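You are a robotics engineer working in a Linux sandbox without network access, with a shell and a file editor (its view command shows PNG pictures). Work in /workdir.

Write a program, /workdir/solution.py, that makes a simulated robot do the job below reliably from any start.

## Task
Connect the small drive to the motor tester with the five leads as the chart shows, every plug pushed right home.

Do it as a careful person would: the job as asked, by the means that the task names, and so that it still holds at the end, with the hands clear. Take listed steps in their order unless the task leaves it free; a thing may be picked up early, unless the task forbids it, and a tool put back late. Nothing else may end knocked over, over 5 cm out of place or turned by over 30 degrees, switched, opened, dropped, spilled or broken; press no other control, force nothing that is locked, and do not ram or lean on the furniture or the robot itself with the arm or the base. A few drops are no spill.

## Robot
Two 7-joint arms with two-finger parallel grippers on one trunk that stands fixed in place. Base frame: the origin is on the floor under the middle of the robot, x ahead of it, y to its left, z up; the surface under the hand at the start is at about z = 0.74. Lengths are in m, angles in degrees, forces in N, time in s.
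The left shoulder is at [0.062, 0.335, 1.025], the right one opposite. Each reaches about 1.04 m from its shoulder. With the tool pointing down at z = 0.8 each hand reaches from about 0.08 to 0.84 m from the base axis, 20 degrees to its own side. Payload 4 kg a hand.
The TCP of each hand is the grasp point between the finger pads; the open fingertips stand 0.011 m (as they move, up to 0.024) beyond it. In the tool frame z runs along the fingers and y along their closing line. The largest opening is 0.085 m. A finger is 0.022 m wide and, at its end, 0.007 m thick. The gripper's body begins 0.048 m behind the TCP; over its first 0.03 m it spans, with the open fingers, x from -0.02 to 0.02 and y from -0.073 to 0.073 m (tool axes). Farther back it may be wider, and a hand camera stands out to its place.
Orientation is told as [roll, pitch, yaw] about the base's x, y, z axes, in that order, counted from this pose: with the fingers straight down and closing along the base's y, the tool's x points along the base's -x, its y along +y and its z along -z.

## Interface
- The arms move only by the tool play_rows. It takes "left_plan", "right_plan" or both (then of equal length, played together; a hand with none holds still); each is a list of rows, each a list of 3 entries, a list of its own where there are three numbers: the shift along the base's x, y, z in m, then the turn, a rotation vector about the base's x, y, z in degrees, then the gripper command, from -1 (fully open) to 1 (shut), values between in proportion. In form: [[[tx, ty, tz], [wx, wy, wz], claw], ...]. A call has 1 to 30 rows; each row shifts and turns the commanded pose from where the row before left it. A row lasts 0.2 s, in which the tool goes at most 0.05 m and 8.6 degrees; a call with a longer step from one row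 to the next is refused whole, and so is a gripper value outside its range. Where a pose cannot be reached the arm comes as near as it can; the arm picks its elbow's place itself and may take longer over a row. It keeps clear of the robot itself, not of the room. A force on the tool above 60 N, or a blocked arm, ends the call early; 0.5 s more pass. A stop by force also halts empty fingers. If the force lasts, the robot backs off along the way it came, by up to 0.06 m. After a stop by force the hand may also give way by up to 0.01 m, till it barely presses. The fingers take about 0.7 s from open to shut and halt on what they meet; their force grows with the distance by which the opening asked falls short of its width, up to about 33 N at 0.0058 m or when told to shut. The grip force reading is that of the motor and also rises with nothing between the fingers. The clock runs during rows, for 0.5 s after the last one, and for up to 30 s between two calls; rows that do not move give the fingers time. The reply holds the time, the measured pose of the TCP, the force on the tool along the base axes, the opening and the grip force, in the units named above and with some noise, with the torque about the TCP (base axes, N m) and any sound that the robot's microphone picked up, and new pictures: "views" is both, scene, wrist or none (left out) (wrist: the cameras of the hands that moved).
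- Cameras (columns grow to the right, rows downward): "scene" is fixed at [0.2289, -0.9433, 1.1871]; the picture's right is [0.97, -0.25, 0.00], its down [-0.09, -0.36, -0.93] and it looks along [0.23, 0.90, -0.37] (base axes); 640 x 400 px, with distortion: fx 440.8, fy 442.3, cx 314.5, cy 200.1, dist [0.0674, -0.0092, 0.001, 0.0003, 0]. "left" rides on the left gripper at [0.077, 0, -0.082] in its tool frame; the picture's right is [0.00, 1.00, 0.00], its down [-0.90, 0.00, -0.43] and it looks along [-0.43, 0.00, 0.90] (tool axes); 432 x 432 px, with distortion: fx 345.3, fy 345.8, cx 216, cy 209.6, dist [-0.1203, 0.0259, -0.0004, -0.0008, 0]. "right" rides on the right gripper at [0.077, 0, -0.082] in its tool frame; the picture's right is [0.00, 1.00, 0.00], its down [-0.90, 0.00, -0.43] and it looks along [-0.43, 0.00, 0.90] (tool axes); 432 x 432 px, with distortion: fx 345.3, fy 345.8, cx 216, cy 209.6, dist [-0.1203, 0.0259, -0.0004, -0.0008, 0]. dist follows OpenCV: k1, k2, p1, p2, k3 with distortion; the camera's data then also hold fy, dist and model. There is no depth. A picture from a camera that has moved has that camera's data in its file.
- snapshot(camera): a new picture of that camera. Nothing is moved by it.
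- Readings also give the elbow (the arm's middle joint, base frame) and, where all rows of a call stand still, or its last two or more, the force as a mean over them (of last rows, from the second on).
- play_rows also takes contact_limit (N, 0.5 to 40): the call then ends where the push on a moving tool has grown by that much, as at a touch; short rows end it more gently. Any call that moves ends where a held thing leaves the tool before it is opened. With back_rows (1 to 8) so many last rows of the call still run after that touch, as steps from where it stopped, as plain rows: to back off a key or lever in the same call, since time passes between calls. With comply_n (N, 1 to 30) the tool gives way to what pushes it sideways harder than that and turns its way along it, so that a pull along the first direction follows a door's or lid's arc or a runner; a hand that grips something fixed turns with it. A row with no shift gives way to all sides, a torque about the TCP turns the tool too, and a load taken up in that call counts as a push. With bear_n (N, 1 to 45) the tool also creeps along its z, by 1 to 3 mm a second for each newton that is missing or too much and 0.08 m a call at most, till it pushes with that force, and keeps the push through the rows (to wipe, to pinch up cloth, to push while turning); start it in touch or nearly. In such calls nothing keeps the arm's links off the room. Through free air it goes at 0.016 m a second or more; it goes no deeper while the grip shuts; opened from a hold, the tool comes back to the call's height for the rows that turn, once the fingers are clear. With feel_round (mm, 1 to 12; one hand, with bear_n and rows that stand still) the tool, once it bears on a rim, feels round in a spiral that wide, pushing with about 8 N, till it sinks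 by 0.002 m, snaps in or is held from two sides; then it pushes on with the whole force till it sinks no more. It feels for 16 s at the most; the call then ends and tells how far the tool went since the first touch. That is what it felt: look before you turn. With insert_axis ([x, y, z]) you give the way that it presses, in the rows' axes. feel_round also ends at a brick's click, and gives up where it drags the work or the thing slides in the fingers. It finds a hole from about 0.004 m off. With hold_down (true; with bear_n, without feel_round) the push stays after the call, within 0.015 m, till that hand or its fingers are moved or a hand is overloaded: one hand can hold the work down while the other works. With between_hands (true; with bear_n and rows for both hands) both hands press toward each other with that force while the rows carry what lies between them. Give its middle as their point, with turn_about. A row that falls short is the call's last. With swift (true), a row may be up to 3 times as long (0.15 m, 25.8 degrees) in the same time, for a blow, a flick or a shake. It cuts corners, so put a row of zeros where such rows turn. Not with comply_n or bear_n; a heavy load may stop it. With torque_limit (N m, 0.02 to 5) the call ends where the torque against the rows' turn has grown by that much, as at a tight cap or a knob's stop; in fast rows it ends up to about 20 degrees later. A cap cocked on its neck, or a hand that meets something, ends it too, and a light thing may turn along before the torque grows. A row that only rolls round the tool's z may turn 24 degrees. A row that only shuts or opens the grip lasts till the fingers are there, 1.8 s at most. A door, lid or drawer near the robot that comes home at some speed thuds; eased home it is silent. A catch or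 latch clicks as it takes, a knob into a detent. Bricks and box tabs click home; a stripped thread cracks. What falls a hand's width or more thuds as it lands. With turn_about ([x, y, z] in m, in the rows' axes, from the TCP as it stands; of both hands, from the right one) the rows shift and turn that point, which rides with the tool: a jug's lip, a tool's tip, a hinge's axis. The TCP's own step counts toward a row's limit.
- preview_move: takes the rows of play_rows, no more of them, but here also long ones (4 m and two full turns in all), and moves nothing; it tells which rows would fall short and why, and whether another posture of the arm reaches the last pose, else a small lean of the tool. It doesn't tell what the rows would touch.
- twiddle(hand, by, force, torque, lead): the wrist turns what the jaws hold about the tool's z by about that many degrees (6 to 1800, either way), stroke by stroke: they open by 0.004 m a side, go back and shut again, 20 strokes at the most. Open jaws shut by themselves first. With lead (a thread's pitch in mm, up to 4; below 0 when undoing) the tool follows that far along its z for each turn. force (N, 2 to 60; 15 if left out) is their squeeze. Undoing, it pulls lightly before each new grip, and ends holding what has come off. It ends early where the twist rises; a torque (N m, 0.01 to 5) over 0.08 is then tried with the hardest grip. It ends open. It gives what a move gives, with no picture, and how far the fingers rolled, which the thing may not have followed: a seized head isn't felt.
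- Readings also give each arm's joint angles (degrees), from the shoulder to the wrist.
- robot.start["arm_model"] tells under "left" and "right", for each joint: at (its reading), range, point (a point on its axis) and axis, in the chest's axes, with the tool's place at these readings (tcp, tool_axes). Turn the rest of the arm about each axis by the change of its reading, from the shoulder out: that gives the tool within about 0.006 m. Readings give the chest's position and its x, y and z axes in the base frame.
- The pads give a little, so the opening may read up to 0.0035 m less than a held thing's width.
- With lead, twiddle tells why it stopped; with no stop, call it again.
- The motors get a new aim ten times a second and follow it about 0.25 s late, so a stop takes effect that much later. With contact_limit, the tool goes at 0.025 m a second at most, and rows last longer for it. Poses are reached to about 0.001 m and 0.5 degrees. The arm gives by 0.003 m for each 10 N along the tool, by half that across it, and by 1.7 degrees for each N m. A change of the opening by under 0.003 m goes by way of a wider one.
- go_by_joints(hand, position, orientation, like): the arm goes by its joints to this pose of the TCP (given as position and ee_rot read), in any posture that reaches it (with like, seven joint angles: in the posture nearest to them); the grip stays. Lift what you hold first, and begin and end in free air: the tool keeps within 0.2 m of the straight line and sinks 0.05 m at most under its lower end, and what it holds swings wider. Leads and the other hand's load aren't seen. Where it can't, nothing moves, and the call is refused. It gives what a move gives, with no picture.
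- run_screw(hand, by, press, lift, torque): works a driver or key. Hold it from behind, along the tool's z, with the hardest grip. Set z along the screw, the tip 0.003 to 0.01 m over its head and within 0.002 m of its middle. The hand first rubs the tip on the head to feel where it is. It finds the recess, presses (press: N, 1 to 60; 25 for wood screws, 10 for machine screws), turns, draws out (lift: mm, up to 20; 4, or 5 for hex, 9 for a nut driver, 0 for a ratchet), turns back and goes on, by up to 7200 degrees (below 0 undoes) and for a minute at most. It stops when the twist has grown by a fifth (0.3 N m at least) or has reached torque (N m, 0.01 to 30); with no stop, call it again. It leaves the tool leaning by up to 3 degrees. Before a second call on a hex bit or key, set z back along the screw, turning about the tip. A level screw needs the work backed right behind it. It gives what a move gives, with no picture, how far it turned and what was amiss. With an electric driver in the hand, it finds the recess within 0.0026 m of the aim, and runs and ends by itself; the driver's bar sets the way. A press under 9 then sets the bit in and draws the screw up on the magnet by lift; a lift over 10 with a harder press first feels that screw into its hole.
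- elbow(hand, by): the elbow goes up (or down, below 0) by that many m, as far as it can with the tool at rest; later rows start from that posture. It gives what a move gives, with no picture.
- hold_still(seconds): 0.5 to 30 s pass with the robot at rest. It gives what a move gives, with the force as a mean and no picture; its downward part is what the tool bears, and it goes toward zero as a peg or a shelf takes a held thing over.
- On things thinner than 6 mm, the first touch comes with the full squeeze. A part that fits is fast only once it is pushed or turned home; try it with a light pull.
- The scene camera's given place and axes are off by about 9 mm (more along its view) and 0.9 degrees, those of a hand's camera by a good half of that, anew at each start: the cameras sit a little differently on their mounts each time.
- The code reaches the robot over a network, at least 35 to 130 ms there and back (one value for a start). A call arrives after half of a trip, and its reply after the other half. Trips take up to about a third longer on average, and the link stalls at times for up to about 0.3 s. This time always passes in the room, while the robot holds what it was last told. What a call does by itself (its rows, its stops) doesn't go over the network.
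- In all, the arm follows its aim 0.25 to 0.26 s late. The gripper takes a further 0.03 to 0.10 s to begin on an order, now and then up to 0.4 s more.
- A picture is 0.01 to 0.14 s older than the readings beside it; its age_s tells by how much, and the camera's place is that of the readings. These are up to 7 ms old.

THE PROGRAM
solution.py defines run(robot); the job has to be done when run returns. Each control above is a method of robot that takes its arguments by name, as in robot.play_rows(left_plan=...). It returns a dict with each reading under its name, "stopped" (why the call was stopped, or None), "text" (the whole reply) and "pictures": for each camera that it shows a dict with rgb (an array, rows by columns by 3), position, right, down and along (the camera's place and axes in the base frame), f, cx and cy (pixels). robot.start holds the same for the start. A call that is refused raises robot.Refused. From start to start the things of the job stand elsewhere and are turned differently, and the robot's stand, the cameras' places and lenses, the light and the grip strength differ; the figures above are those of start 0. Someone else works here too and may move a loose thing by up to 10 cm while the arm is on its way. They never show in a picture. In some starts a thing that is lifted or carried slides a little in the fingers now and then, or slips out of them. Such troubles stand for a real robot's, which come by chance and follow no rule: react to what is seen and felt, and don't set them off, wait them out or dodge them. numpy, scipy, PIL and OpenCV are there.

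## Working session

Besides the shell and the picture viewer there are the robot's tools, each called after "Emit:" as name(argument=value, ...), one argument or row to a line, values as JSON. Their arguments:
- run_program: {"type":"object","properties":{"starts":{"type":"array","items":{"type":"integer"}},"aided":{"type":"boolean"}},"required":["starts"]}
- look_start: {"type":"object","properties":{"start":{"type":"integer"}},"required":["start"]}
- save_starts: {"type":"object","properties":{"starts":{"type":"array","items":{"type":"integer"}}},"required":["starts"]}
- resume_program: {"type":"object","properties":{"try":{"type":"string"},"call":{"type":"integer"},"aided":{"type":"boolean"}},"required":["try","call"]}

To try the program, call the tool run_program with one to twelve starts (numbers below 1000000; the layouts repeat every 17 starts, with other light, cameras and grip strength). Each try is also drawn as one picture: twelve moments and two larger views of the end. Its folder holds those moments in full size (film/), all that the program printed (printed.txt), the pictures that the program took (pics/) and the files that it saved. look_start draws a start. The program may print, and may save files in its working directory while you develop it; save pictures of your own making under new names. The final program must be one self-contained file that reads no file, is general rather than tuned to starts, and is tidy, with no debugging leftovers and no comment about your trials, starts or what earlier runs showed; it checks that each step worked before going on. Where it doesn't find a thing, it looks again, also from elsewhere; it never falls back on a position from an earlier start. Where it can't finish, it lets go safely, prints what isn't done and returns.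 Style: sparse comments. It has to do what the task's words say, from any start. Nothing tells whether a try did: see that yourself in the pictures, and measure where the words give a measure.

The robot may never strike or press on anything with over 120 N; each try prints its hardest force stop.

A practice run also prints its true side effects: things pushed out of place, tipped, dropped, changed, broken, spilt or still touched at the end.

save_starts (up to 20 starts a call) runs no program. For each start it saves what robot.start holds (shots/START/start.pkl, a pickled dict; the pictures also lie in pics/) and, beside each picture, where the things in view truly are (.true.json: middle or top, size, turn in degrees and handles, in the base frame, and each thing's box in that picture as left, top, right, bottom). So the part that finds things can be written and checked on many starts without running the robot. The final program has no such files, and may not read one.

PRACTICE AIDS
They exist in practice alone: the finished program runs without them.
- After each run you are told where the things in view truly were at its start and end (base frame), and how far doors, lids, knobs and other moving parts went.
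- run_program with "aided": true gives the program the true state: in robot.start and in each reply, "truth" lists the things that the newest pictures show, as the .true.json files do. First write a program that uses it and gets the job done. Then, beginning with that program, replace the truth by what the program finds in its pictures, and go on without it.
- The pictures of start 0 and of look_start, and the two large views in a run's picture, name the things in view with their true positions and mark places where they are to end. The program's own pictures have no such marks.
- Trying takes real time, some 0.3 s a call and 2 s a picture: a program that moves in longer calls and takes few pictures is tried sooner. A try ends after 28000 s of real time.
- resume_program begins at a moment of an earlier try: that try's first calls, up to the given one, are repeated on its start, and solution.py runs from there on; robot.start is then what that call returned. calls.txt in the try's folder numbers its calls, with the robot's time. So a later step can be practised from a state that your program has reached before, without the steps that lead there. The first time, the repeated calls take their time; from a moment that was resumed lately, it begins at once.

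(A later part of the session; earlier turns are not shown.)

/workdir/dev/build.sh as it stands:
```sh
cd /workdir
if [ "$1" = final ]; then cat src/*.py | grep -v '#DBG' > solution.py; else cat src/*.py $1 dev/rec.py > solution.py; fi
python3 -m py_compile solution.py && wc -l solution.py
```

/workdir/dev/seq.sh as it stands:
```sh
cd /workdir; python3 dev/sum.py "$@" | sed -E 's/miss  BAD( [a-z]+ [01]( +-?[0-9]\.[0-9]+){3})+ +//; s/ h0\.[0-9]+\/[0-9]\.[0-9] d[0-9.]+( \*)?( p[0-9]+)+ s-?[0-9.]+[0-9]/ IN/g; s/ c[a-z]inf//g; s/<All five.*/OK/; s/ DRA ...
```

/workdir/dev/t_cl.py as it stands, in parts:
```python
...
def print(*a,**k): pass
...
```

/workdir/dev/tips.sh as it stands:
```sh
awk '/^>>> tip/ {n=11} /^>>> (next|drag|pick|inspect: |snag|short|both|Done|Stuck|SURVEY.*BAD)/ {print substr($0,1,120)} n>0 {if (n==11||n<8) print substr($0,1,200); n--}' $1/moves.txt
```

Emit:
resume_program(
  try="014_start82",
  call=227,
  aided=true,
)

```text
start 82: the program ran to its end; ended at 1439 s after 451 calls; force stops 0; side effects: none; picture: runs/042_start82/film.png
truly, at the start (base frame, m): blue lead middle [0.284, 0.023, 0.743]; blue plug middle [0.27, 0.304, 0.747], turned 3.0 degrees; blue plug middle [0.298, -0.259, 0.747], turned -177.0 degrees; white lead middle [0.424, -0.055, 0.744]; white plug middle [0.469, 0.22, 0.748], turned -15.0 degrees; white plug middle [0.387, -0.332, 0.747], turned 172.0 degrees; red lead middle [0.39, 0.108, 0.743]; red plug middle [0.392, 0.39, 0.747], turned 0.0 degrees; red plug middle [0.388, -0.174, 0.747], turned 180.0 degrees; green lead middle [0.545, -0.117, 0.743]; green plug middle [0.547, 0.165, 0.747], turned -1.0 degrees; green plug middle [0.542, -0.399, 0.747], turned 179.0 degrees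; yellow lead middle [0.458, 0.02, 0.743]; yellow plug middle [0.451, 0.301, 0.747], turned -6.0 degrees; yellow plug middle [0.466, -0.261, 0.747], turned -179.0 degrees
truly, at the end (base frame, m): blue lead middle [0.409, 0.021, 0.769]; blue plug middle [0.546, 0.15, 0.796], turned -90.0 degrees; blue plug middle [0.546, -0.105, 0.796], turned -90.0 degrees; white lead middle [0.418, -0.117, 0.753]; white plug middle [0.543, 0.06, 0.796], turned -89.0 degrees; white plug middle [0.342, -0.376, 0.748], turned 151.0 degrees; red lead middle [0.447, 0.036, 0.765]; red plug middle [0.546, 0.24, 0.796], turned -89.0 degrees; red plug middle [0.546, -0.15, 0.796], turned -90.0 degrees; green lead middle [0.437, -0.01, 0.771]; green plug middle [0.546, 0.105, 0.796], turned 92.0 degrees; green plug middle [0.546, -0.06, 0.796], turned -90.0 degrees; yellow lead middle [0.448, -0.004, 0.768]; yellow plug middle [0.546, 0.195, 0.796], turned -89.0 degrees; yellow plug middle [0.546, -0.195, 0.796], turned -90.0 degrees
Stuck too many attempts in a row failed
```

```bash
cd /workdir; ls runs/042_start82 | head -30; sh dev/seq.sh runs/042*; sh dev/tips.sh runs/042_start82
```

```text
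calls.txt
film
film.png
log.pkl
map01.png
map02.png
map03.png
map04.png
map05.png
map06.png
map07.png
map08.png
map09.png
map10.png
map11.png
map12.png
map13.png
map14.png
map15.png
map16.png
map17.png
map18.png
map19.png
map20.png
moves.txt
pics
printed.txt
solution.py

== runs/042_start82 | ....... | 1 white1 <tip -57 [(array([ 0.4528, -0.1747,  0.7657]), 0, 8.0486), (array([ 0.4> | 2 white1~0.5 | 3 white1 <tip -57 [(array([ 0.3615, -0.3607,  0.7657]), 0, -200.8577), (array([ > | 4 white1 <tip 57 [(array([ 0.3775, -0.3289,  0.7657]), 0, -13.7742), (array([ 0.> | 5 blue1 IN | 6 blue0 IN | 7 white1 <tip -57 [(array([ 0.4069, -0.2832,  0.7657]), 0, -15.5527), (array([ 0> | 8 white1 <tip -57 [(array([ 0.4247, -0.2796,  0.7657]), 0, -11.9467), (array([ 0> | 9 white1 <tip 57 [(array([ 0.415 , -0.3497,  0.7657]), 0, -30.6035), (array([ 0.> | 10 white1 <tip -57 [(array([ 0.439 , -0.2678,  0.7657]), 0, -0.6380), (array([ 0.> | 11 white1 <tip -57 [(array([ 0.4556, -0.2597,  0.7657]), 0, 2.9582), (array([ 0.4> | 12 white1 <tip 57 [(array([ 0.4566, -0.3391,  0.7657]), 0, -30.9539), (array([ 0.> | 13 white1 <tip -57 [(array([ 0.4623, -0.2341,  0.7657]), 0, 21.1846), (array([ 0.> | 14 white1 <tip -57 [(array([ 0.4725, -0.2133,  0.7657]), 0, 34.7637), (array([ 0.> LOST | 15 white1 <tip 57 [(array([ 0.4617, -0.3477,  0.7657]), 0, -39.1244), (array([ 0.> | 16 white1 <tip -57 [(array([ 0.4663, -0.2315,  0.7657]), 0, 28.9291), (array([ 0.> | 17 white1~0.5 | 18 white1 <tip -57 [(array([ 0.4359, -0.4021,  0.7657]), 0, -218.8275), (array([ > | 19 white1 <tip 57 [(array([ 0.4474, -0.3841,  0.7657]), 0, -32.7512), (array([ 0.> LOST | 20 white1 <tip -57 [(array([ 0.3586, -0.3839,  0.7657]), 0, -139.8739), (array([ > <Stuck  | 
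>>> next ('white', 1) [ 0.3722 -0.2936  0.747 ] -96
>>> tip -57 [(array([ 0.4528, -0.1747,  0.7657]), 0, 8.04865431550607), (array([ 0.45  , -0.1549,  0.7657]), 0, 8.04865431550607)]
19 play_rows 497.8 (3)  r [0.373, -0.2867, 0.8071] [0.1, 0.1, -96.9] [0.5, 0.2, 0.3] 0.0148 [-6, 28, -18, 129, 20, 26, 56] 
20 play_rows 503.9 (21) {'contact_limit': 5} r [0.453, -0.1753, 0.8022] [0.1, 0.1, 7.9] [0.2, -0.7, 0.0] 0.0154 [-9, 45, -46, 109, 44, 46, 126] 
21 play_rows 505.9 (9) {'contact_limit': 5} r [0.4529, -0.1742, 0.7979] [-56.9, 0.1, 8.1] [0.3, 0.3, -0.2] 0.0154 [37, 64, -22, 84, 53, 92, 105] 
22 play_rows 508.6 (13) {'contact_limit': 2} r [0.454, -0.174, 0.7661] [-56.6, 0.1, 8.1] [-0.8, -0.2, 0.3] 0.0154 [37, 68, -21, 83, 54, 90, 104] ['stopped in row 9 (right hand): the force on the tool 
23 play_rows 509.8 (6)  r [0.4543, -0.1742, 0.7672] [-57.0, 0.3, 8.1] [-0.2, -1.1, 4.8] 0.0184 [37, 68, -21, 83, 54, 91, 104] 
24 play_rows 511.5 (8) {'contact_limit': 5} r [0.4505, -0.1608, 0.7671] [-56.9, 0.2, 8.1] [-1.1, 0.7, 5.6] 0.0184 [38, 68, -21, 81, 53, 92, 104] ['stopped in row 5 (right hand): the force on the tool 
25 play_rows 513.5 (10)  r [0.4527, -0.1774, 0.8007] [-0.3, -0.4, 8.1] [-0.5, -1.3, -0.3] 0.019 [-8, 45, -45, 109, 45, 45, 126] 
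>>> next ('white', 1) [ 0.4852 -0.2706  0.747 ] -56
>>> drag ('white', 1) [ 0.4852 -0.2706  0.747 ] cost 0.4700000059604645 [ 0.4621 -0.2332  0.769 ] 0 -0.029 [-0.0386 -0.0
>>> next ('white', 1) [ 0.4302 -0.2856  0.747 ] -80
>>> tip -57 [(array([ 0.3615, -0.3607,  0.7657]), 0, -200.8577639132577), (array([ 0.3543, -0.3794,  0.7657]), 0, -200.8577639132577)]
51 play_rows 584.1 (3)  r [0.4295, -0.2884, 0.8052] [0.3, 0.2, 98.9] [-0.8, 0.7, 0.0] 0.0152 [15, 31, 12, 119, -12, 31, -76] 
52 play_rows 588.8 (23) {'contact_limit': 5} r [0.3627, -0.3603, 0.8065] [0.1, -0.1, 159.3] [-0.1, 2.0, -0.6] 0.0152 [-11, 26, -7, 131, 8, 24, -23] 
53 play_rows 591.0 (13) {'contact_limit': 5} r [0.3594, -0.3608, 0.7962] [-57.0, 0.2, 159.3] [0.7, 0.2, -1.3] 0.0152 [-88, 69, -50, 125, -4, 32, 32] 
54 play_rows 593.5 (7) {'contact_limit': 2} r [0.3587, -0.3604, 0.766] [-56.9, 0.2, 159.4] [-0.1, -0.5, 1.9] 0.0152 [-86, 73, -47, 124, -2, 29, 34] ['stopped in row 9 (right hand): the force on the to
55 play_rows 594.8 (3)  r [0.359, -0.3609, 0.7669] [-57.0, 0.1, 159.4] [0.6, 0.0, 3.7] 0.0194 [-86, 73, -47, 123, -2, 30, 34] 
56 play_rows 596.0 (4) {'contact_limit': 5} r [0.3577, -0.3666, 0.7671] [-56.8, 0.2, 159.3] [-0.8, -1.1, 4.0] 0.0187 [-87, 73, -47, 123, -2, 30, 34] ['stopped in row 3 (right hand): the force on the t
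57 play_rows 598.2 (3)  r [0.3618, -0.3597, 0.8044] [-0.7, 0.0, 158.7] [-0.5, -0.8, 0.6] 0.0193 [-10, 26, -4, 132, 3, 22, -18] 
>>> next ('white', 1) [ 0.3682 -0.3426  0.747 ] -44
>>> tip 57 [(array([ 0.3775, -0.3289,  0.7657]), 0, -13.774284554759959), (array([ 0.3727, -0.3484,  0.7657]), 0, -13.774284554759959)]
76 play_rows 641.5 (3)  r [0.3665, -0.3393, 0.8064] [-0.1, 0.1, -43.7] [0.6, 0.5, -0.1] 0.0153 [-29, 31, -36, 130, 38, 30, 100] 
77 play_rows 643.1 (6) {'contact_limit': 5} r [0.377, -0.3275, 0.8031] [0.1, 0.1, -13.9] [0.4, 1.2, -0.4] 0.0153 [-32, 35, -43, 128, 45, 34, 120] 
78 play_rows 645.1 (7) {'contact_limit': 5} r [0.3762, -0.3287, 0.796] [57.2, -0.3, -13.9] [0.2, -0.3, -1.1] 0.0147 [-90, 92, -76, 122, 46, 45, 161] 
79 play_rows 647.7 (6) {'contact_limit': 2} r [0.3779, -0.3293, 0.766] [57.2, -0.2, -13.9] [-0.1, 0.9, 0.9] 0.0147 [-90, 97, -75, 120, 51, 46, 160] ['stopped in row 9 (right hand): the force on the to
80 play_rows 648.9 (3)  r [0.3779, -0.3291, 0.7664] [57.2, -0.2, -13.9] [0.7, 0.5, 2.0] 0.0187 [-90, 97, -75, 120, 51, 46, 160] 
81 play_rows 650.5 (2) {'contact_limit': 5} r [0.3707, -0.3483, 0.7661] [56.9, 0.0, -14.0] [1.3, 1.3, 2.8] 0.019 [-92, 97, -76, 119, 50, 50, 162] 
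82 play_rows 652.7 (2)  r [0.378, -0.3293, 0.804] [0.0, 0.3, -13.6] [0.2, -0.4, 0.9] 0.019 [-43, 46, -64, 127, 60, 48, 104] 
>>> next ('blue', 1) [ 0.2982 -0.2626  0.747 ] -90
>>> short -0.005297375961550263
>>> next ('blue', 0) [0.3102 0.2874 0.747 ] 80
>>> short -0.0040840987478599315
>>> next ('white', 1) [ 0.3832 -0.3476  0.747 ] -46
>>> tip -57 [(array([ 0.4069, -0.2832,  0.7657]), 0, -15.55272193160772), (array([ 0.4123, -0.2639,  0.7657]), 0, -15.55272193160772)]
146 play_rows 803.4 (3)  r [0.3792, -0.3422, 0.8043] [0.0, 0.0, -45.8] [-0.6, 0.2, 0.8] 0.0151 [-37, 37, -48, 128, 49, 36, 87] 
147 play_rows 806.6 (9) {'contact_limit': 5} r [0.4076, -0.2823, 0.805] [-0.2, -0.1, -15.3] [-0.4, 1.4, -0.1] 0.0151 [-29, 42, -54, 122, 53, 44, 105] 
148 play_rows 808.6 (6) {'contact_limit': 5} r [0.4069, -0.2836, 0.7956] [-56.8, -0.3, -15.8] [-0.8, 0.7, 0.7] 0.0151 [17, 64, -30, 92, 49, 95, 91] 
149 play_rows 811.3 (6) {'contact_limit': 2} r [0.4063, -0.2837, 0.7658] [-57.0, -0.2, -15.8] [-0.3, -0.6, 0.4] 0.0151 [17, 68, -30, 91, 51, 93, 89] ['stopped in row 9 (right hand): the force on the t
150 play_rows 812.5 (2)  r [0.4063, -0.2841, 0.7664] [-57.1, -0.2, -15.8] [-1.1, -0.1, 3.4] 0.0192 [17, 68, -30, 91, 51, 94, 89] 
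151 play_rows 813.9 (3) {'contact_limit': 5} r [0.408, -0.2779, 0.7667] [-57.0, 0.0, -15.4] [0.7, 1.4, 3.9] 0.0187 [18, 68, -30, 90, 51, 94, 90] ['stopped in row 4 (right hand): the force on the tool 
152 play_rows 815.9 (3)  r [0.4066, -0.2831, 0.803] [0.3, -0.1, -15.3] [1.1, -0.7, -0.6] 0.0191 [-30, 43, -55, 122, 54, 43, 104] 
>>> next ('white', 1) [ 0.4062 -0.3456  0.747 ] -42
>>> tip -57 [(array([ 0.4247, -0.2796,  0.7657]), 0, -11.946736910201821), (array([ 0.4289, -0.26  ,  0.7657]), 0, -11.946736910201821)]
170 play_rows 850.6 (3)  r [0.402, -0.34, 0.8046] [0.0, 0.4, -42.0] [-0.7, 0.0, 0.1] 0.0149 [-37, 40, -49, 123, 48, 40, 92] 
171 play_rows 853.9 (9) {'contact_limit': 5} r [0.4241, -0.2807, 0.8064] [-0.1, -0.2, -11.7] [-0.6, -0.2, -0.4] 0.0147 [-30, 44, -56, 119, 53, 46, 109] 
172 play_rows 855.9 (6) {'contact_limit': 5} r [0.4252, -0.2785, 0.7958] [-57.1, -0.3, -12.1] [-0.6, 0.7, -0.5] 0.0147 [18, 65, -31, 90, 52, 96, 93] 
173 play_rows 858.4 (6) {'contact_limit': 2} r [0.4243, -0.2782, 0.7666] [-57.0, -0.2, -12.1] [0.2, 1.3, 0.8] 0.0147 [18, 68, -30, 89, 53, 94, 92] ['stopped in row 9 (right hand): the force on the too
174 play_rows 859.6 (3)  r [0.4244, -0.2783, 0.7671] [-57.0, -0.2, -12.1] [0.6, 0.0, 2.2] 0.0189 [18, 68, -30, 89, 53, 94, 92] 
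175 play_rows 861.2 (3) {'contact_limit': 5} r [0.4282, -0.2606, 0.7659] [-56.9, 0.3, -12.1] [0.8, -0.2, 1.7] 0.0192 [20, 69, -30, 86, 52, 96, 93] 
176 play_rows 863.5 (3)  r [0.4261, -0.2784, 0.8055] [0.1, -0.4, -11.9] [-0.3, 0.5, -0.6] 0.0192 [-29, 45, -56, 119, 54, 46, 108] 
>>> next ('white', 1) [ 0.4202 -0.3476  0.747 ] -46
>>> tip 57 [(array([ 0.415 , -0.3497,  0.7657]), 0, -30.603532927147285), (array([ 0.4048, -0.3669,  0.7657]), 0, -30.603532927147285)]
194 play_rows 898.7 (3)  r [0.4168, -0.3422, 0.8047] [0.0, 0.3, -45.5] [0.2, 0.1, -0.5] 0.0146 [-36, 40, -48, 121, 47, 40, 91] 
195 play_rows 899.7 (4) {'contact_limit': 5} r [0.4147, -0.3488, 0.8045] [-0.3, -0.1, -30.8] [0.1, 1.2, -0.1] 0.0146 [-38, 41, -51, 121, 50, 42, 103] 
196 play_rows 902.5 (10) {'contact_limit': 5} r [0.4127, -0.3499, 0.7952] [57.2, -0.5, -30.3] [-0.1, -0.3, 0.0] 0.0146 [-92, 88, -71, 127, 53, 28, 148] 
197 play_rows 905.1 (7) {'contact_limit': 2} r [0.4129, -0.3502, 0.7656] [57.2, -0.5, -30.4] [-0.1, 0.0, 0.1] 0.0146 [-92, 92, -68, 126, 56, 26, 150] ['stopped in row 9 (right hand): the force on the 
198 play_rows 906.3 (3)  r [0.413, -0.3501, 0.7661] [57.3, 0.0, -30.3] [0.4, 0.4, 2.4] 0.0186 [-92, 92, -68, 125, 55, 27, 150] 
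199 play_rows 908.0 (2) {'contact_limit': 5} r [0.406, -0.3671, 0.7663] [56.9, 0.0, -30.8] [0.1, 1.6, 2.8] 0.0186 [-95, 92, -69, 124, 54, 30, 152] 
200 play_rows 910.7 (2)  r [0.4144, -0.3509, 0.8042] [0.3, -0.1, -30.7] [0.3, -0.8, 0.3] 0.0192 [-39, 42, -52, 121, 51, 42, 103] 
>>> next ('white', 1) [ 0.4342 -0.3366  0.747 ] -30
>>> tip -57 [(array([ 0.439 , -0.2678,  0.7657]), 0, -0.638067074362624), (array([ 0.4392, -0.2479,  0.7657]), 0, -0.638067074362624)]
218 play_rows 946.7 (3)  r [0.4261, -0.3322, 0.8063] [0.0, 0.3, -30.6] [0.5, 0.9, -0.9] 0.0154 [-35, 42, -50, 119, 48, 43, 103] 
219 play_rows 949.9 (9) {'contact_limit': 5} r [0.4401, -0.2684, 0.8042] [0.1, 0.0, -1.0] [0.5, -0.4, -0.3] 0.0154 [-28, 46, -56, 116, 54, 48, 119] 
220 play_rows 952.7 (7) {'contact_limit': 5} r [0.4379, -0.2688, 0.7955] [-57.2, 0.2, -0.4] [0.6, 0.4, -0.5] 0.015 [22, 64, -30, 94, 58, 93, 96] 
221 play_rows 955.3 (6) {'contact_limit': 2} r [0.4384, -0.2676, 0.7654] [-57.2, 0.2, -0.4] [-0.5, -0.3, 0.7] 0.015 [23, 67, -29, 93, 59, 91, 94] ['stopped in row 9 (right hand): the force on the tool
222 play_rows 956.5 (3)  r [0.4385, -0.2677, 0.7659] [-57.2, 0.2, -0.4] [-0.1, -0.4, 2.3] 0.0189 [23, 67, -29, 93, 59, 91, 94] 
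223 play_rows 958.1 (3) {'contact_limit': 5} r [0.4388, -0.249, 0.7661] [-56.9, -0.1, -0.9] [-0.8, -1.4, 2.0] 0.0189 [24, 68, -29, 90, 58, 93, 95] 
224 play_rows 960.1 (5)  r [0.4385, -0.2664, 0.8037] [0.1, -0.1, -0.3] [-0.7, 0.2, 0.4] 0.0192 [-28, 47, -56, 116, 54, 48, 119] 
>>> next ('white', 1) [ 0.4432 -0.3466  0.747 ] -40
>>> tip -57 [(array([ 0.4556, -0.2597,  0.7657]), 0, 2.958274349696893), (array([ 0.4546, -0.2397,  0.7657]), 0, 2.958274349696893)]
242 play_rows 996.1 (3)  r [0.4391, -0.34, 0.8063] [-0.1, 0.3, -41.9] [0.3, 0.1, 0.5] 0.0153 [-34, 41, -47, 116, 45, 43, 96] 
243 play_rows 1000.0 (11) {'contact_limit': 5} r [0.4545, -0.2578, 0.8049] [0.0, -0.2, 3.0] [0.5, 0.2, -0.5] 0.0153 [-26, 48, -57, 113, 54, 51, 123] 
244 play_rows 1002.0 (6) {'contact_limit': 5} r [0.4549, -0.2622, 0.7965] [-57.1, -0.5, 2.7] [0.7, -0.8, 0.0] 0.0153 [23, 64, -29, 94, 60, 92, 98] 
245 play_rows 1004.6 (9) {'contact_limit': 2} r [0.4556, -0.2628, 0.7663] [-56.9, -0.4, 2.7] [0.7, -0.9, 0.5] 0.0146 [23, 67, -28, 92, 61, 90, 96] ['stopped in row 9 (right hand): the force on the too
246 play_rows 1005.9 (4)  r [0.4555, -0.263, 0.7667] [-57.0, -0.4, 2.7] [-0.2, -1.3, 3.0] 0.0186 [23, 67, -28, 92, 61, 90, 96] 
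247 play_rows 1007.7 (9) {'contact_limit': 5} r [0.4535, -0.24, 0.7657] [-56.8, 0.0, 3.2] [-1.0, -0.9, -0.2] 0.019 [26, 68, -29, 90, 60, 92, 97] 
248 play_rows 1009.9 (9)  r [0.4573, -0.2592, 0.8042] [-0.3, 0.4, 3.3] [0.4, -0.1, -0.9] 0.019 [-25, 48, -56, 112, 53, 51, 124] 
>>> next ('white', 1) [ 0.4632 -0.3376  0.747 ] -46
>>> tip 57 [(array([ 0.4566, -0.3391,  0.7657]), 0, -30.953997054132913), (array([ 0.4463, -0.3563,  0.7657]), 0, -30.953997054132913)]
266 play_rows 1045.4 (3)  r [0.4589, -0.3326, 0.8042] [-0.1, 0.3, -46.0] [0.1, -0.1, -0.9] 0.015 [-30, 42, -44, 113, 43, 43, 94] 
267 play_rows 1046.4 (5) {'contact_limit': 5} r [0.4557, -0.3389, 0.8049] [0.0, -0.1, -30.8] [0.0, 1.7, -0.2] 0.0148 [-34, 43, -48, 114, 46, 45, 107] 
268 play_rows 1048.6 (8) {'contact_limit': 5} r [0.4578, -0.3377, 0.7966] [56.8, 0.0, -31.1] [0.1, 0.8, -0.5] 0.0148 [-84, 86, -70, 123, 51, 23, 146] 
269 play_rows 1051.3 (6) {'contact_limit': 2} r [0.457, -0.3377, 0.766] [56.8, 0.1, -31.1] [-0.3, -0.4, 0.1] 0.0148 [-84, 89, -67, 122, 53, 21, 147] ['stopped in row 9 (right hand): the force on the t
270 play_rows 1052.7 (3)  r [0.457, -0.3375, 0.7664] [56.8, 0.0, -31.1] [0.6, 0.9, 1.2] 0.019 [-84, 89, -67, 122, 53, 21, 147] 
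271 play_rows 1054.5 (2) {'contact_limit': 5} r [0.4462, -0.3569, 0.7669] [56.9, 0.1, -31.2] [0.1, 1.0, 2.6] 0.019 [-88, 91, -69, 121, 52, 26, 150] 
272 play_rows 1057.2 (2)  r [0.4554, -0.3395, 0.8027] [0.2, 0.2, -31.0] [0.1, 0.8, 0.5] 0.0193 [-34, 44, -48, 114, 47, 45, 106] 
>>> next ('white', 1) [ 0.4772 -0.3206  0.747 ] -24
>>> tip -57 [(array([ 0.4623, -0.2341,  0.7657]), 0, 21.184675762307677), (array([ 0.4551, -0.2155,  0.7657]), 0, 21.184675762307677)]
291 play_rows 1094.5 (3)  r [0.4698, -0.3175, 0.8052] [0.1, 0.3, -23.6] [0.1, 0.2, -0.7] 0.0149 [-31, 45, -49, 111, 47, 47, 112] 
292 play_rows 1098.5 (10) {'contact_limit': 5} r [0.4619, -0.2339, 0.8057] [0.0, 0.1, 21.0] [-0.1, 0.1, 0.0] 0.0154 [-23, 50, -59, 110, 55, 54, 138] 
293 play_rows 1100.5 (5) {'contact_limit': 5} r [0.4626, -0.2331, 0.7948] [-56.8, -0.1, 21.4] [0.5, -0.2, 0.1] 0.0154 [28, 62, -30, 103, 70, 88, 98] 
294 play_rows 1103.0 (9) {'contact_limit': 2} r [0.4628, -0.2342, 0.7659] [-56.7, 0.0, 21.4] [0.5, 0.0, 1.3] 0.0148 [28, 65, -29, 102, 71, 86, 96] ['stopped in row 9 (right hand): the force on the too
295 play_rows 1104.3 (3)  r [0.463, -0.2349, 0.7671] [-56.8, 0.0, 21.3] [-0.4, -1.1, 2.8] 0.0185 [28, 65, -29, 102, 71, 86, 96] 
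296 play_rows 1106.1 (7) {'contact_limit': 5} r [0.4567, -0.2137, 0.7652] [-56.9, 0.0, 21.4] [0.3, -1.7, 3.0] 0.0192 [31, 66, -30, 100, 70, 88, 96] 
297 play_rows 1108.1 (6)  r [0.4632, -0.2349, 0.8041] [0.0, -0.1, 21.3] [0.5, 0.1, -0.1] 0.0192 [-23, 50, -59, 110, 55, 53, 138] 
>>> next ('white', 1) [ 0.4892 -0.3326  0.747 ] -42
>>> tip -57 [(array([ 0.4725, -0.2133,  0.7657]), 0, 34.763705167710015), (array([ 0.4611, -0.1969,  0.7657]), 0, 34.763705167710015)]
315 play_rows 1143.6 (3)  r [0.484, -0.3278, 0.8049] [0.1, 0.1, -40.3] [0.0, -0.2, -0.5] 0.0148 [-29, 44, -44, 108, 43, 46, 101] 
316 play_rows 1146.4 (8) {'contact_limit': 5} r [0.4793, -0.2788, 0.8051] [0.1, 0.0, -8.6] [-0.3, 0.3, 0.6] 0.0 [-26, 47, -51, 108, 49, 49, 120] ['stopped in row 5 (right hand): the held thing left th
317 play_rows 1148.2 (2)  r [0.4742, -0.2141, 0.8053] [0.2, -0.1, 34.6] [0.4, 0.1, 0.2] 0.0 [-21, 52, -60, 107, 56, 56, 150] 
318 play_rows 1150.0 (2) {'contact_limit': 3} r [0.4715, -0.2139, 0.777] [0.1, -0.1, 34.6] [0.4, 0.1, 0.0] 0.0 [-19, 55, -57, 108, 59, 53, 147] 
319 play_rows 1151.4 (1)  r [0.472, -0.2136, 0.777] [-0.1, 0.2, 34.6] [0.7, -1.0, 0.1] 0.0261 [-19, 55, -57, 108, 59, 53, 147] 
320 play_rows 1152.4 (1)  r [0.4718, -0.2131, 0.8016] [-0.1, 0.1, 34.6] [0.6, 0.5, -0.9] 0.0261 [-20, 52, -59, 107, 56, 56, 149] 
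321 play_rows 1153.8 (3)  r [0.4717, -0.2131, 0.8015] [-0.1, 0.2, 34.6] [-0.2, 0.4, 0.1] 0.0603 [-20, 52, -59, 107, 56, 56, 149] 
>>> next ('white', 1) [ 0.4832 -0.3306  0.747 ] -38
>>> tip 57 [(array([ 0.4617, -0.3477,  0.7657]), 0, -39.12446080309962), (array([ 0.449 , -0.3632,  0.7657]), 0, -39.12446080309962)]
336 play_rows 1186.9 (3)  r [0.4797, -0.3272, 0.8064] [0.6, 0.1, -39.0] [0.1, 0.6, -0.3] 0.0148 [-29, 43, -44, 109, 42, 45, 102] 
337 play_rows 1188.6 (8) {'contact_limit': 5} r [0.4636, -0.347, 0.8061] [-0.5, 0.0, -39.1] [-0.4, 0.1, 0.0] 0.0148 [-32, 42, -44, 112, 42, 44, 104] 
338 play_rows 1190.7 (8) {'contact_limit': 5} r [0.4599, -0.3494, 0.7935] [57.3, -0.2, -39.4] [-0.9, -0.7, -0.3] 0.0148 [-85, 82, -64, 128, 58, 9, 136] 
339 play_rows 1193.2 (6) {'contact_limit': 2} r [0.4599, -0.3487, 0.7656] [57.2, -0.1, -39.3] [0.2, -0.5, 0.7] 0.0148 [-84, 84, -60, 127, 61, 7, 137] ['stopped in row 9 (right hand): the force on the 
340 play_rows 1194.4 (2)  r [0.4599, -0.3485, 0.7661] [57.3, 0.0, -39.3] [0.6, 0.7, 2.4] 0.0189 [-84, 84, -60, 127, 61, 7, 137] 
341 play_rows 1196.0 (2) {'contact_limit': 5} r [0.4473, -0.3631, 0.7668] [56.8, -0.1, -38.9] [-0.4, 1.0, 2.8] 0.019 [-89, 86, -63, 126, 60, 13, 139] 
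342 play_rows 1198.0 (3)  r [0.4621, -0.3466, 0.8045] [0.0, 0.1, -39.3] [-0.2, -1.0, 0.2] 0.0191 [-32, 42, -44, 112, 43, 43, 103] 
>>> next ('white', 1) [ 0.4832 -0.3336  0.747 ] -30
>>> tip -57 [(array([ 0.4663, -0.2315,  0.7657]), 0, 28.929187944831398), (array([ 0.4566, -0.214 ,  0.7657]), 0, 28.929187944831398)]
361 play_rows 1234.4 (3)  r [0.4775, -0.3311, 0.8048] [-0.3, 0.1, -30.9] [-0.2, -0.4, -0.7] 0.0152 [-29, 44, -44, 109, 43, 46, 110] 
362 play_rows 1239.0 (14) {'contact_limit': 5} r [0.4673, -0.2312, 0.8055] [0.1, 0.0, 28.9] [0.3, -0.7, -0.1] 0.0152 [-22, 50, -57, 109, 54, 53, 147] 
363 play_rows 1241.0 (6) {'contact_limit': 5} r [0.466, -0.2308, 0.7973] [-57.1, -0.2, 28.8] [-0.4, -0.2, -0.1] 0.0152 [30, 60, -28, 108, 74, 84, 98] 
364 play_rows 1243.7 (8) {'contact_limit': 2} r [0.4653, -0.2307, 0.7659] [-57.1, -0.2, 28.8] [-0.1, 0.3, 1.2] 0.0152 [31, 64, -27, 108, 76, 83, 95] ['stopped in row 9 (right hand): the force on the t
365 play_rows 1244.7 (3)  r [0.4653, -0.2307, 0.7666] [-57.1, -0.2, 28.8] [0.6, 0.0, 2.9] 0.0188 [31, 64, -27, 108, 76, 83, 95] 
366 play_rows 1246.3 (5) {'contact_limit': 5} r [0.4564, -0.2144, 0.7639] [-56.8, 0.1, 28.8] [0.2, -2.2, 2.6] 0.0195 [33, 64, -27, 106, 74, 84, 95] 
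367 play_rows 1248.5 (5)  r [0.4683, -0.2318, 0.8059] [0.1, -0.3, 28.8] [-0.5, 0.8, -0.6] 0.0191 [-22, 50, -57, 109, 54, 53, 147] 
>>> next ('white', 1) [ 0.5032 -0.3256  0.747 ] -24
>>> drag ('white', 1) [ 0.5032 -0.3256  0.747 ] cost 0.47000000596046443 [ 0.4653 -0.304   0.769 ] 0 -0.029 [-0.02   -0.
>>> next ('white', 1) [ 0.4662 -0.3666  0.747 ] -54
>>> tip -57 [(array([ 0.4359, -0.4021,  0.7657]), 0, -218.82758849218038), (array([ 0.4234, -0.4177,  0.7657]), 0, -218.82758849218038)]
394 play_rows 1316.4 (3)  r [0.4661, -0.3692, 0.8053] [-0.2, 0.4, 126.1] [-0.4, 0.0, -0.5] 0.0149 [-2, 33, 4, 113, -4, 33, -44] 
395 play_rows 1318.8 (11) {'contact_limit': 5} r [0.4352, -0.4006, 0.8052] [-0.3, -0.2, 141.2] [0.4, 2.4, -0.8] 0.0149 [-12, 31, -1, 118, 0, 31, -28] 
396 play_rows 1320.9 (10) {'contact_limit': 5} r [0.4375, -0.4023, 0.7966] [-56.7, 0.0, 141.1] [-0.5, 1.4, -1.1] 0.0149 [-88, 71, -54, 124, -13, 18, 28] 
397 play_rows 1323.4 (6) {'contact_limit': 2} r [0.4371, -0.402, 0.7665] [-56.6, 0.0, 141.1] [0.1, 0.5, 1.2] 0.0149 [-88, 76, -51, 123, -11, 16, 30] ['stopped in row 9 (right hand): the force on the t
398 play_rows 1324.5 (2)  r [0.4367, -0.4024, 0.7668] [-56.7, 0.0, 141.2] [0.0, 0.6, 2.1] 0.0188 [-88, 76, -51, 122, -11, 16, 30] 
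399 play_rows 1326.3 (1) {'contact_limit': 5} r [0.4236, -0.4185, 0.7661] [-56.8, 0.0, 141.1] [0.6, 0.7, 0.4] 0.0188 [-90, 75, -50, 122, -10, 20, 31] 
400 play_rows 1329.2 (3)  r [0.4364, -0.4005, 0.8024] [-0.2, 0.0, 141.3] [-0.1, 0.7, -0.5] 0.0193 [-8, 32, 4, 118, -4, 31, -24] 
>>> next ('white', 1) [ 0.4542 -0.3836  0.747 ] -46
>>> tip 57 [(array([ 0.4474, -0.3841,  0.7657]), 0, -32.75129328604771), (array([ 0.4365, -0.4009,  0.7657]), 0, -32.75129328604771)]
419 play_rows 1371.6 (4)  r [0.4485, -0.3775, 0.808] [0.0, -0.1, -47.9] [0.0, -1.0, 0.1] 0.0003 [-10, 32, -4, 116, 4, 33, 136] 
420 play_rows 1372.5 (1) {'contact_limit': 5} r [0.4483, -0.3781, 0.807] [-0.1, -0.1, -45.6] [0.4, 0.2, -0.6] 0.0003 [-10, 32, -4, 116, 5, 32, 137] ['stopped in row 2 (right hand): the held thing left
421 play_rows 1373.5 (1)  r [0.4469, -0.3833, 0.8056] [0.0, -0.1, -32.7] [0.7, -0.4, 0.1] 0.0003 [-14, 32, -8, 116, 9, 32, 147] 
422 play_rows 1375.5 (2) {'contact_limit': 3} r [0.4475, -0.3845, 0.7808] [-0.1, -0.1, -32.8] [0.5, 0.4, 1.9] 0.0003 [-14, 36, -8, 116, 10, 28, 146] ['stopped in row 1 (right hand): the force on the t
423 play_rows 1376.9 (2)  r [0.4476, -0.3844, 0.7806] [-0.1, -0.1, -32.8] [0.4, -1.1, 1.9] 0.026 [-14, 36, -8, 116, 10, 28, 146] 
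424 play_rows 1377.9 (1)  r [0.4475, -0.3863, 0.8058] [0.0, -0.1, -32.8] [1.0, 0.3, -0.2] 0.026 [-15, 33, -9, 115, 9, 32, 147] 
425 play_rows 1379.3 (1)  r [0.4467, -0.3858, 0.8057] [0.0, -0.1, -32.8] [-0.3, -0.2, 0.6] 0.0599 [-15, 33, -9, 116, 9, 32, 147] 
>>> next ('white', 1) [ 0.4352 -0.3906  0.747 ] -64
>>> tip -57 [(array([ 0.3586, -0.3839,  0.7657]), 0, -139.8739281411287), (array([ 0.3715, -0.3992,  0.7657]), 0, -139.8739281411287)]
441 play_rows 1413.0 (3)  r [0.4319, -0.3829, 0.8069] [-0.1, 0.2, -65.0] [-0.2, 0.0, -0.7] 0.0148 [-11, 31, -3, 118, 3, 31, 120] 
442 play_rows 1416.5 (13) {'contact_limit': 5} r [0.3584, -0.3847, 0.8035] [-0.1, 0.0, -139.6] [-1.1, -0.1, -0.3] 0.0151 [2, 26, 16, 132, -18, 24, 70] 
443 play_rows 1418.5 (8) {'contact_limit': 5} r [0.3592, -0.384, 0.7964] [-56.8, -0.4, -140.1] [0.5, 1.0, -0.2] 0.0151 [-24, 60, 8, 88, -22, 88, 84] 
444 play_rows 1421.2 (6) {'contact_limit': 2} r [0.3594, -0.3846, 0.766] [-56.8, -0.3, -140.1] [0.4, -0.2, 0.4] 0.0151 [-24, 64, 7, 87, -22, 86, 84] ['stopped in row 9 (right hand): the force on the t
445 play_rows 1422.4 (3)  r [0.3591, -0.3844, 0.7665] [-56.8, -0.3, -140.0] [-0.3, 0.1, 2.6] 0.0192 [-24, 64, 7, 87, -22, 86, 84] 
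446 play_rows 1424.0 (3) {'contact_limit': 5} r [0.3713, -0.3988, 0.7643] [-57.0, 0.2, -140.0] [-0.3, 0.7, 1.8] 0.0194 [-25, 65, 7, 83, -22, 89, 84] 
447 play_rows 1426.1 (2)  r [0.3577, -0.3836, 0.8044] [-0.2, 0.0, -139.7] [0.2, 0.2, 0.6] 0.0193 [2, 26, 16, 132, -18, 24, 69] 
>>> Stuck too many attempts in a row failed
```

View /workdir/runs/042_start82/film.png

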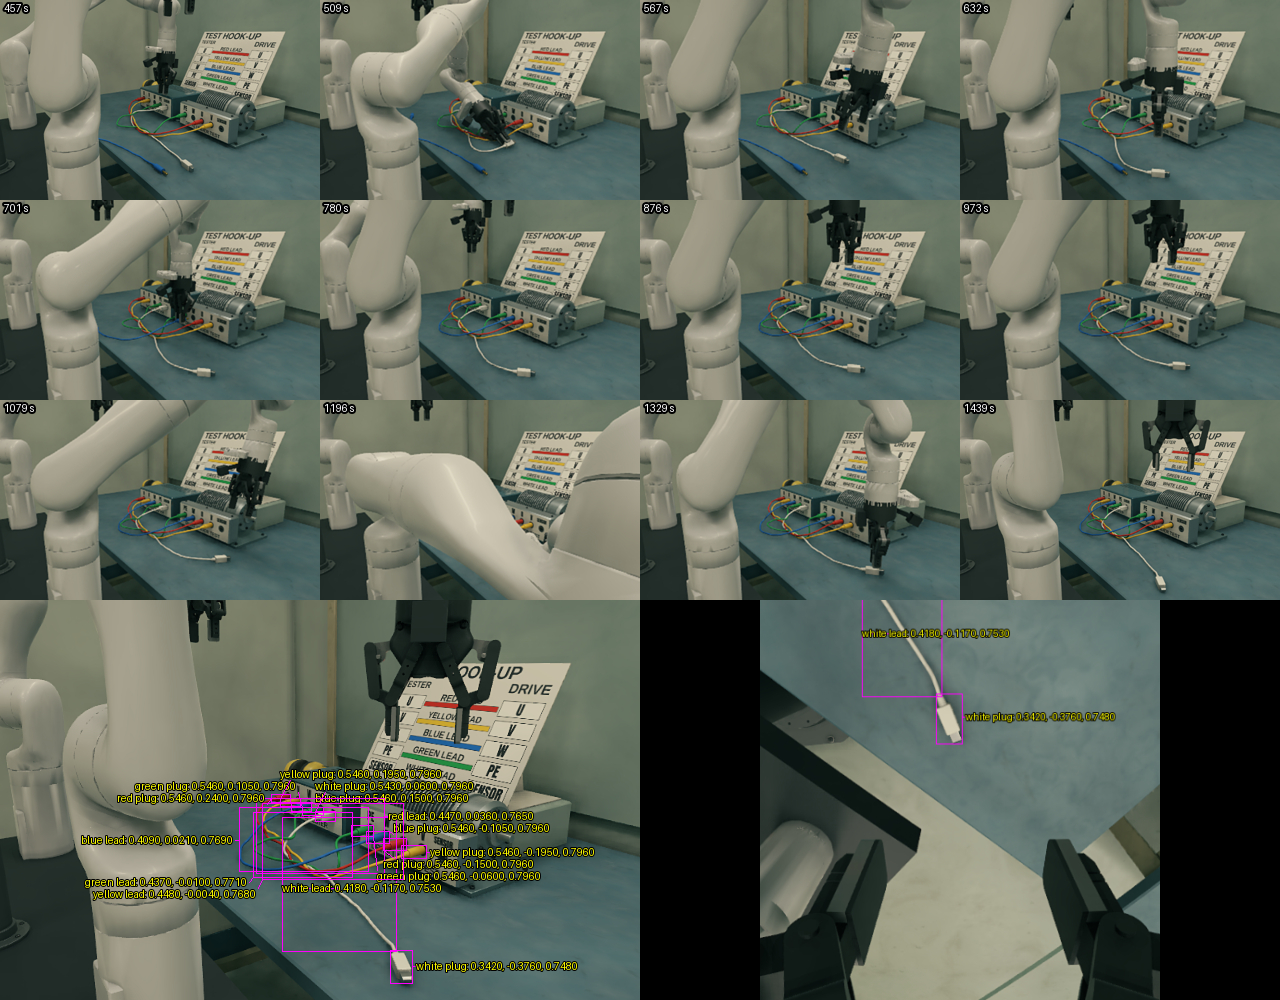

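```bash
cd /workdir && sh dev/build.sh && python3 -c "print(4012%17)"; ls dev | tr '\n' ' '
```

```text
1494 solution.py
0
ba0.py base.py build.sh cal0_left.pkl cal0_right.pkl col.py dragstat.py e1.py e2.py e3.py e4.py e5.py ed.py ends.py final_v7.py final_v9.py inject.py lay.py lib.py liftstat.py log.sh maps.py mk_rounds.py mkset.py mont.py mont2.py mv.sh odd.sh open.pkl prep.py probe.py rec.py rect0.py rounds.pkl s3006.py s_014_start82.py s_021_start123.py s_021_start135.py s_022_start123.py scene0.png scene1.png scene2.png seq.sh set_009_start1.pkl set_009_start15.pkl set_009_start4.pkl set_009_start6.pkl sheet.py show.py state.py sum.py surv.pkl surveys.py t_all.py t_bench.py t_cal.py t_cal2.py t_cal3.py t_cal4.py t_chart.py t_cl.py t_col.py t_cov.py t_edge.py t_force.py t_hold.py t_ord.py t_pin.py t_res.py t_rounds.py t_shape.py t_sit.py t_tow.py t_y.py t_y2.py t_y3.py tips.sh tows.pkl wrist0.png wrist1.png wrist2.png x_drag.py x_go.py x_lean.py x_pull.py x_snag.py x_tip.py 
```

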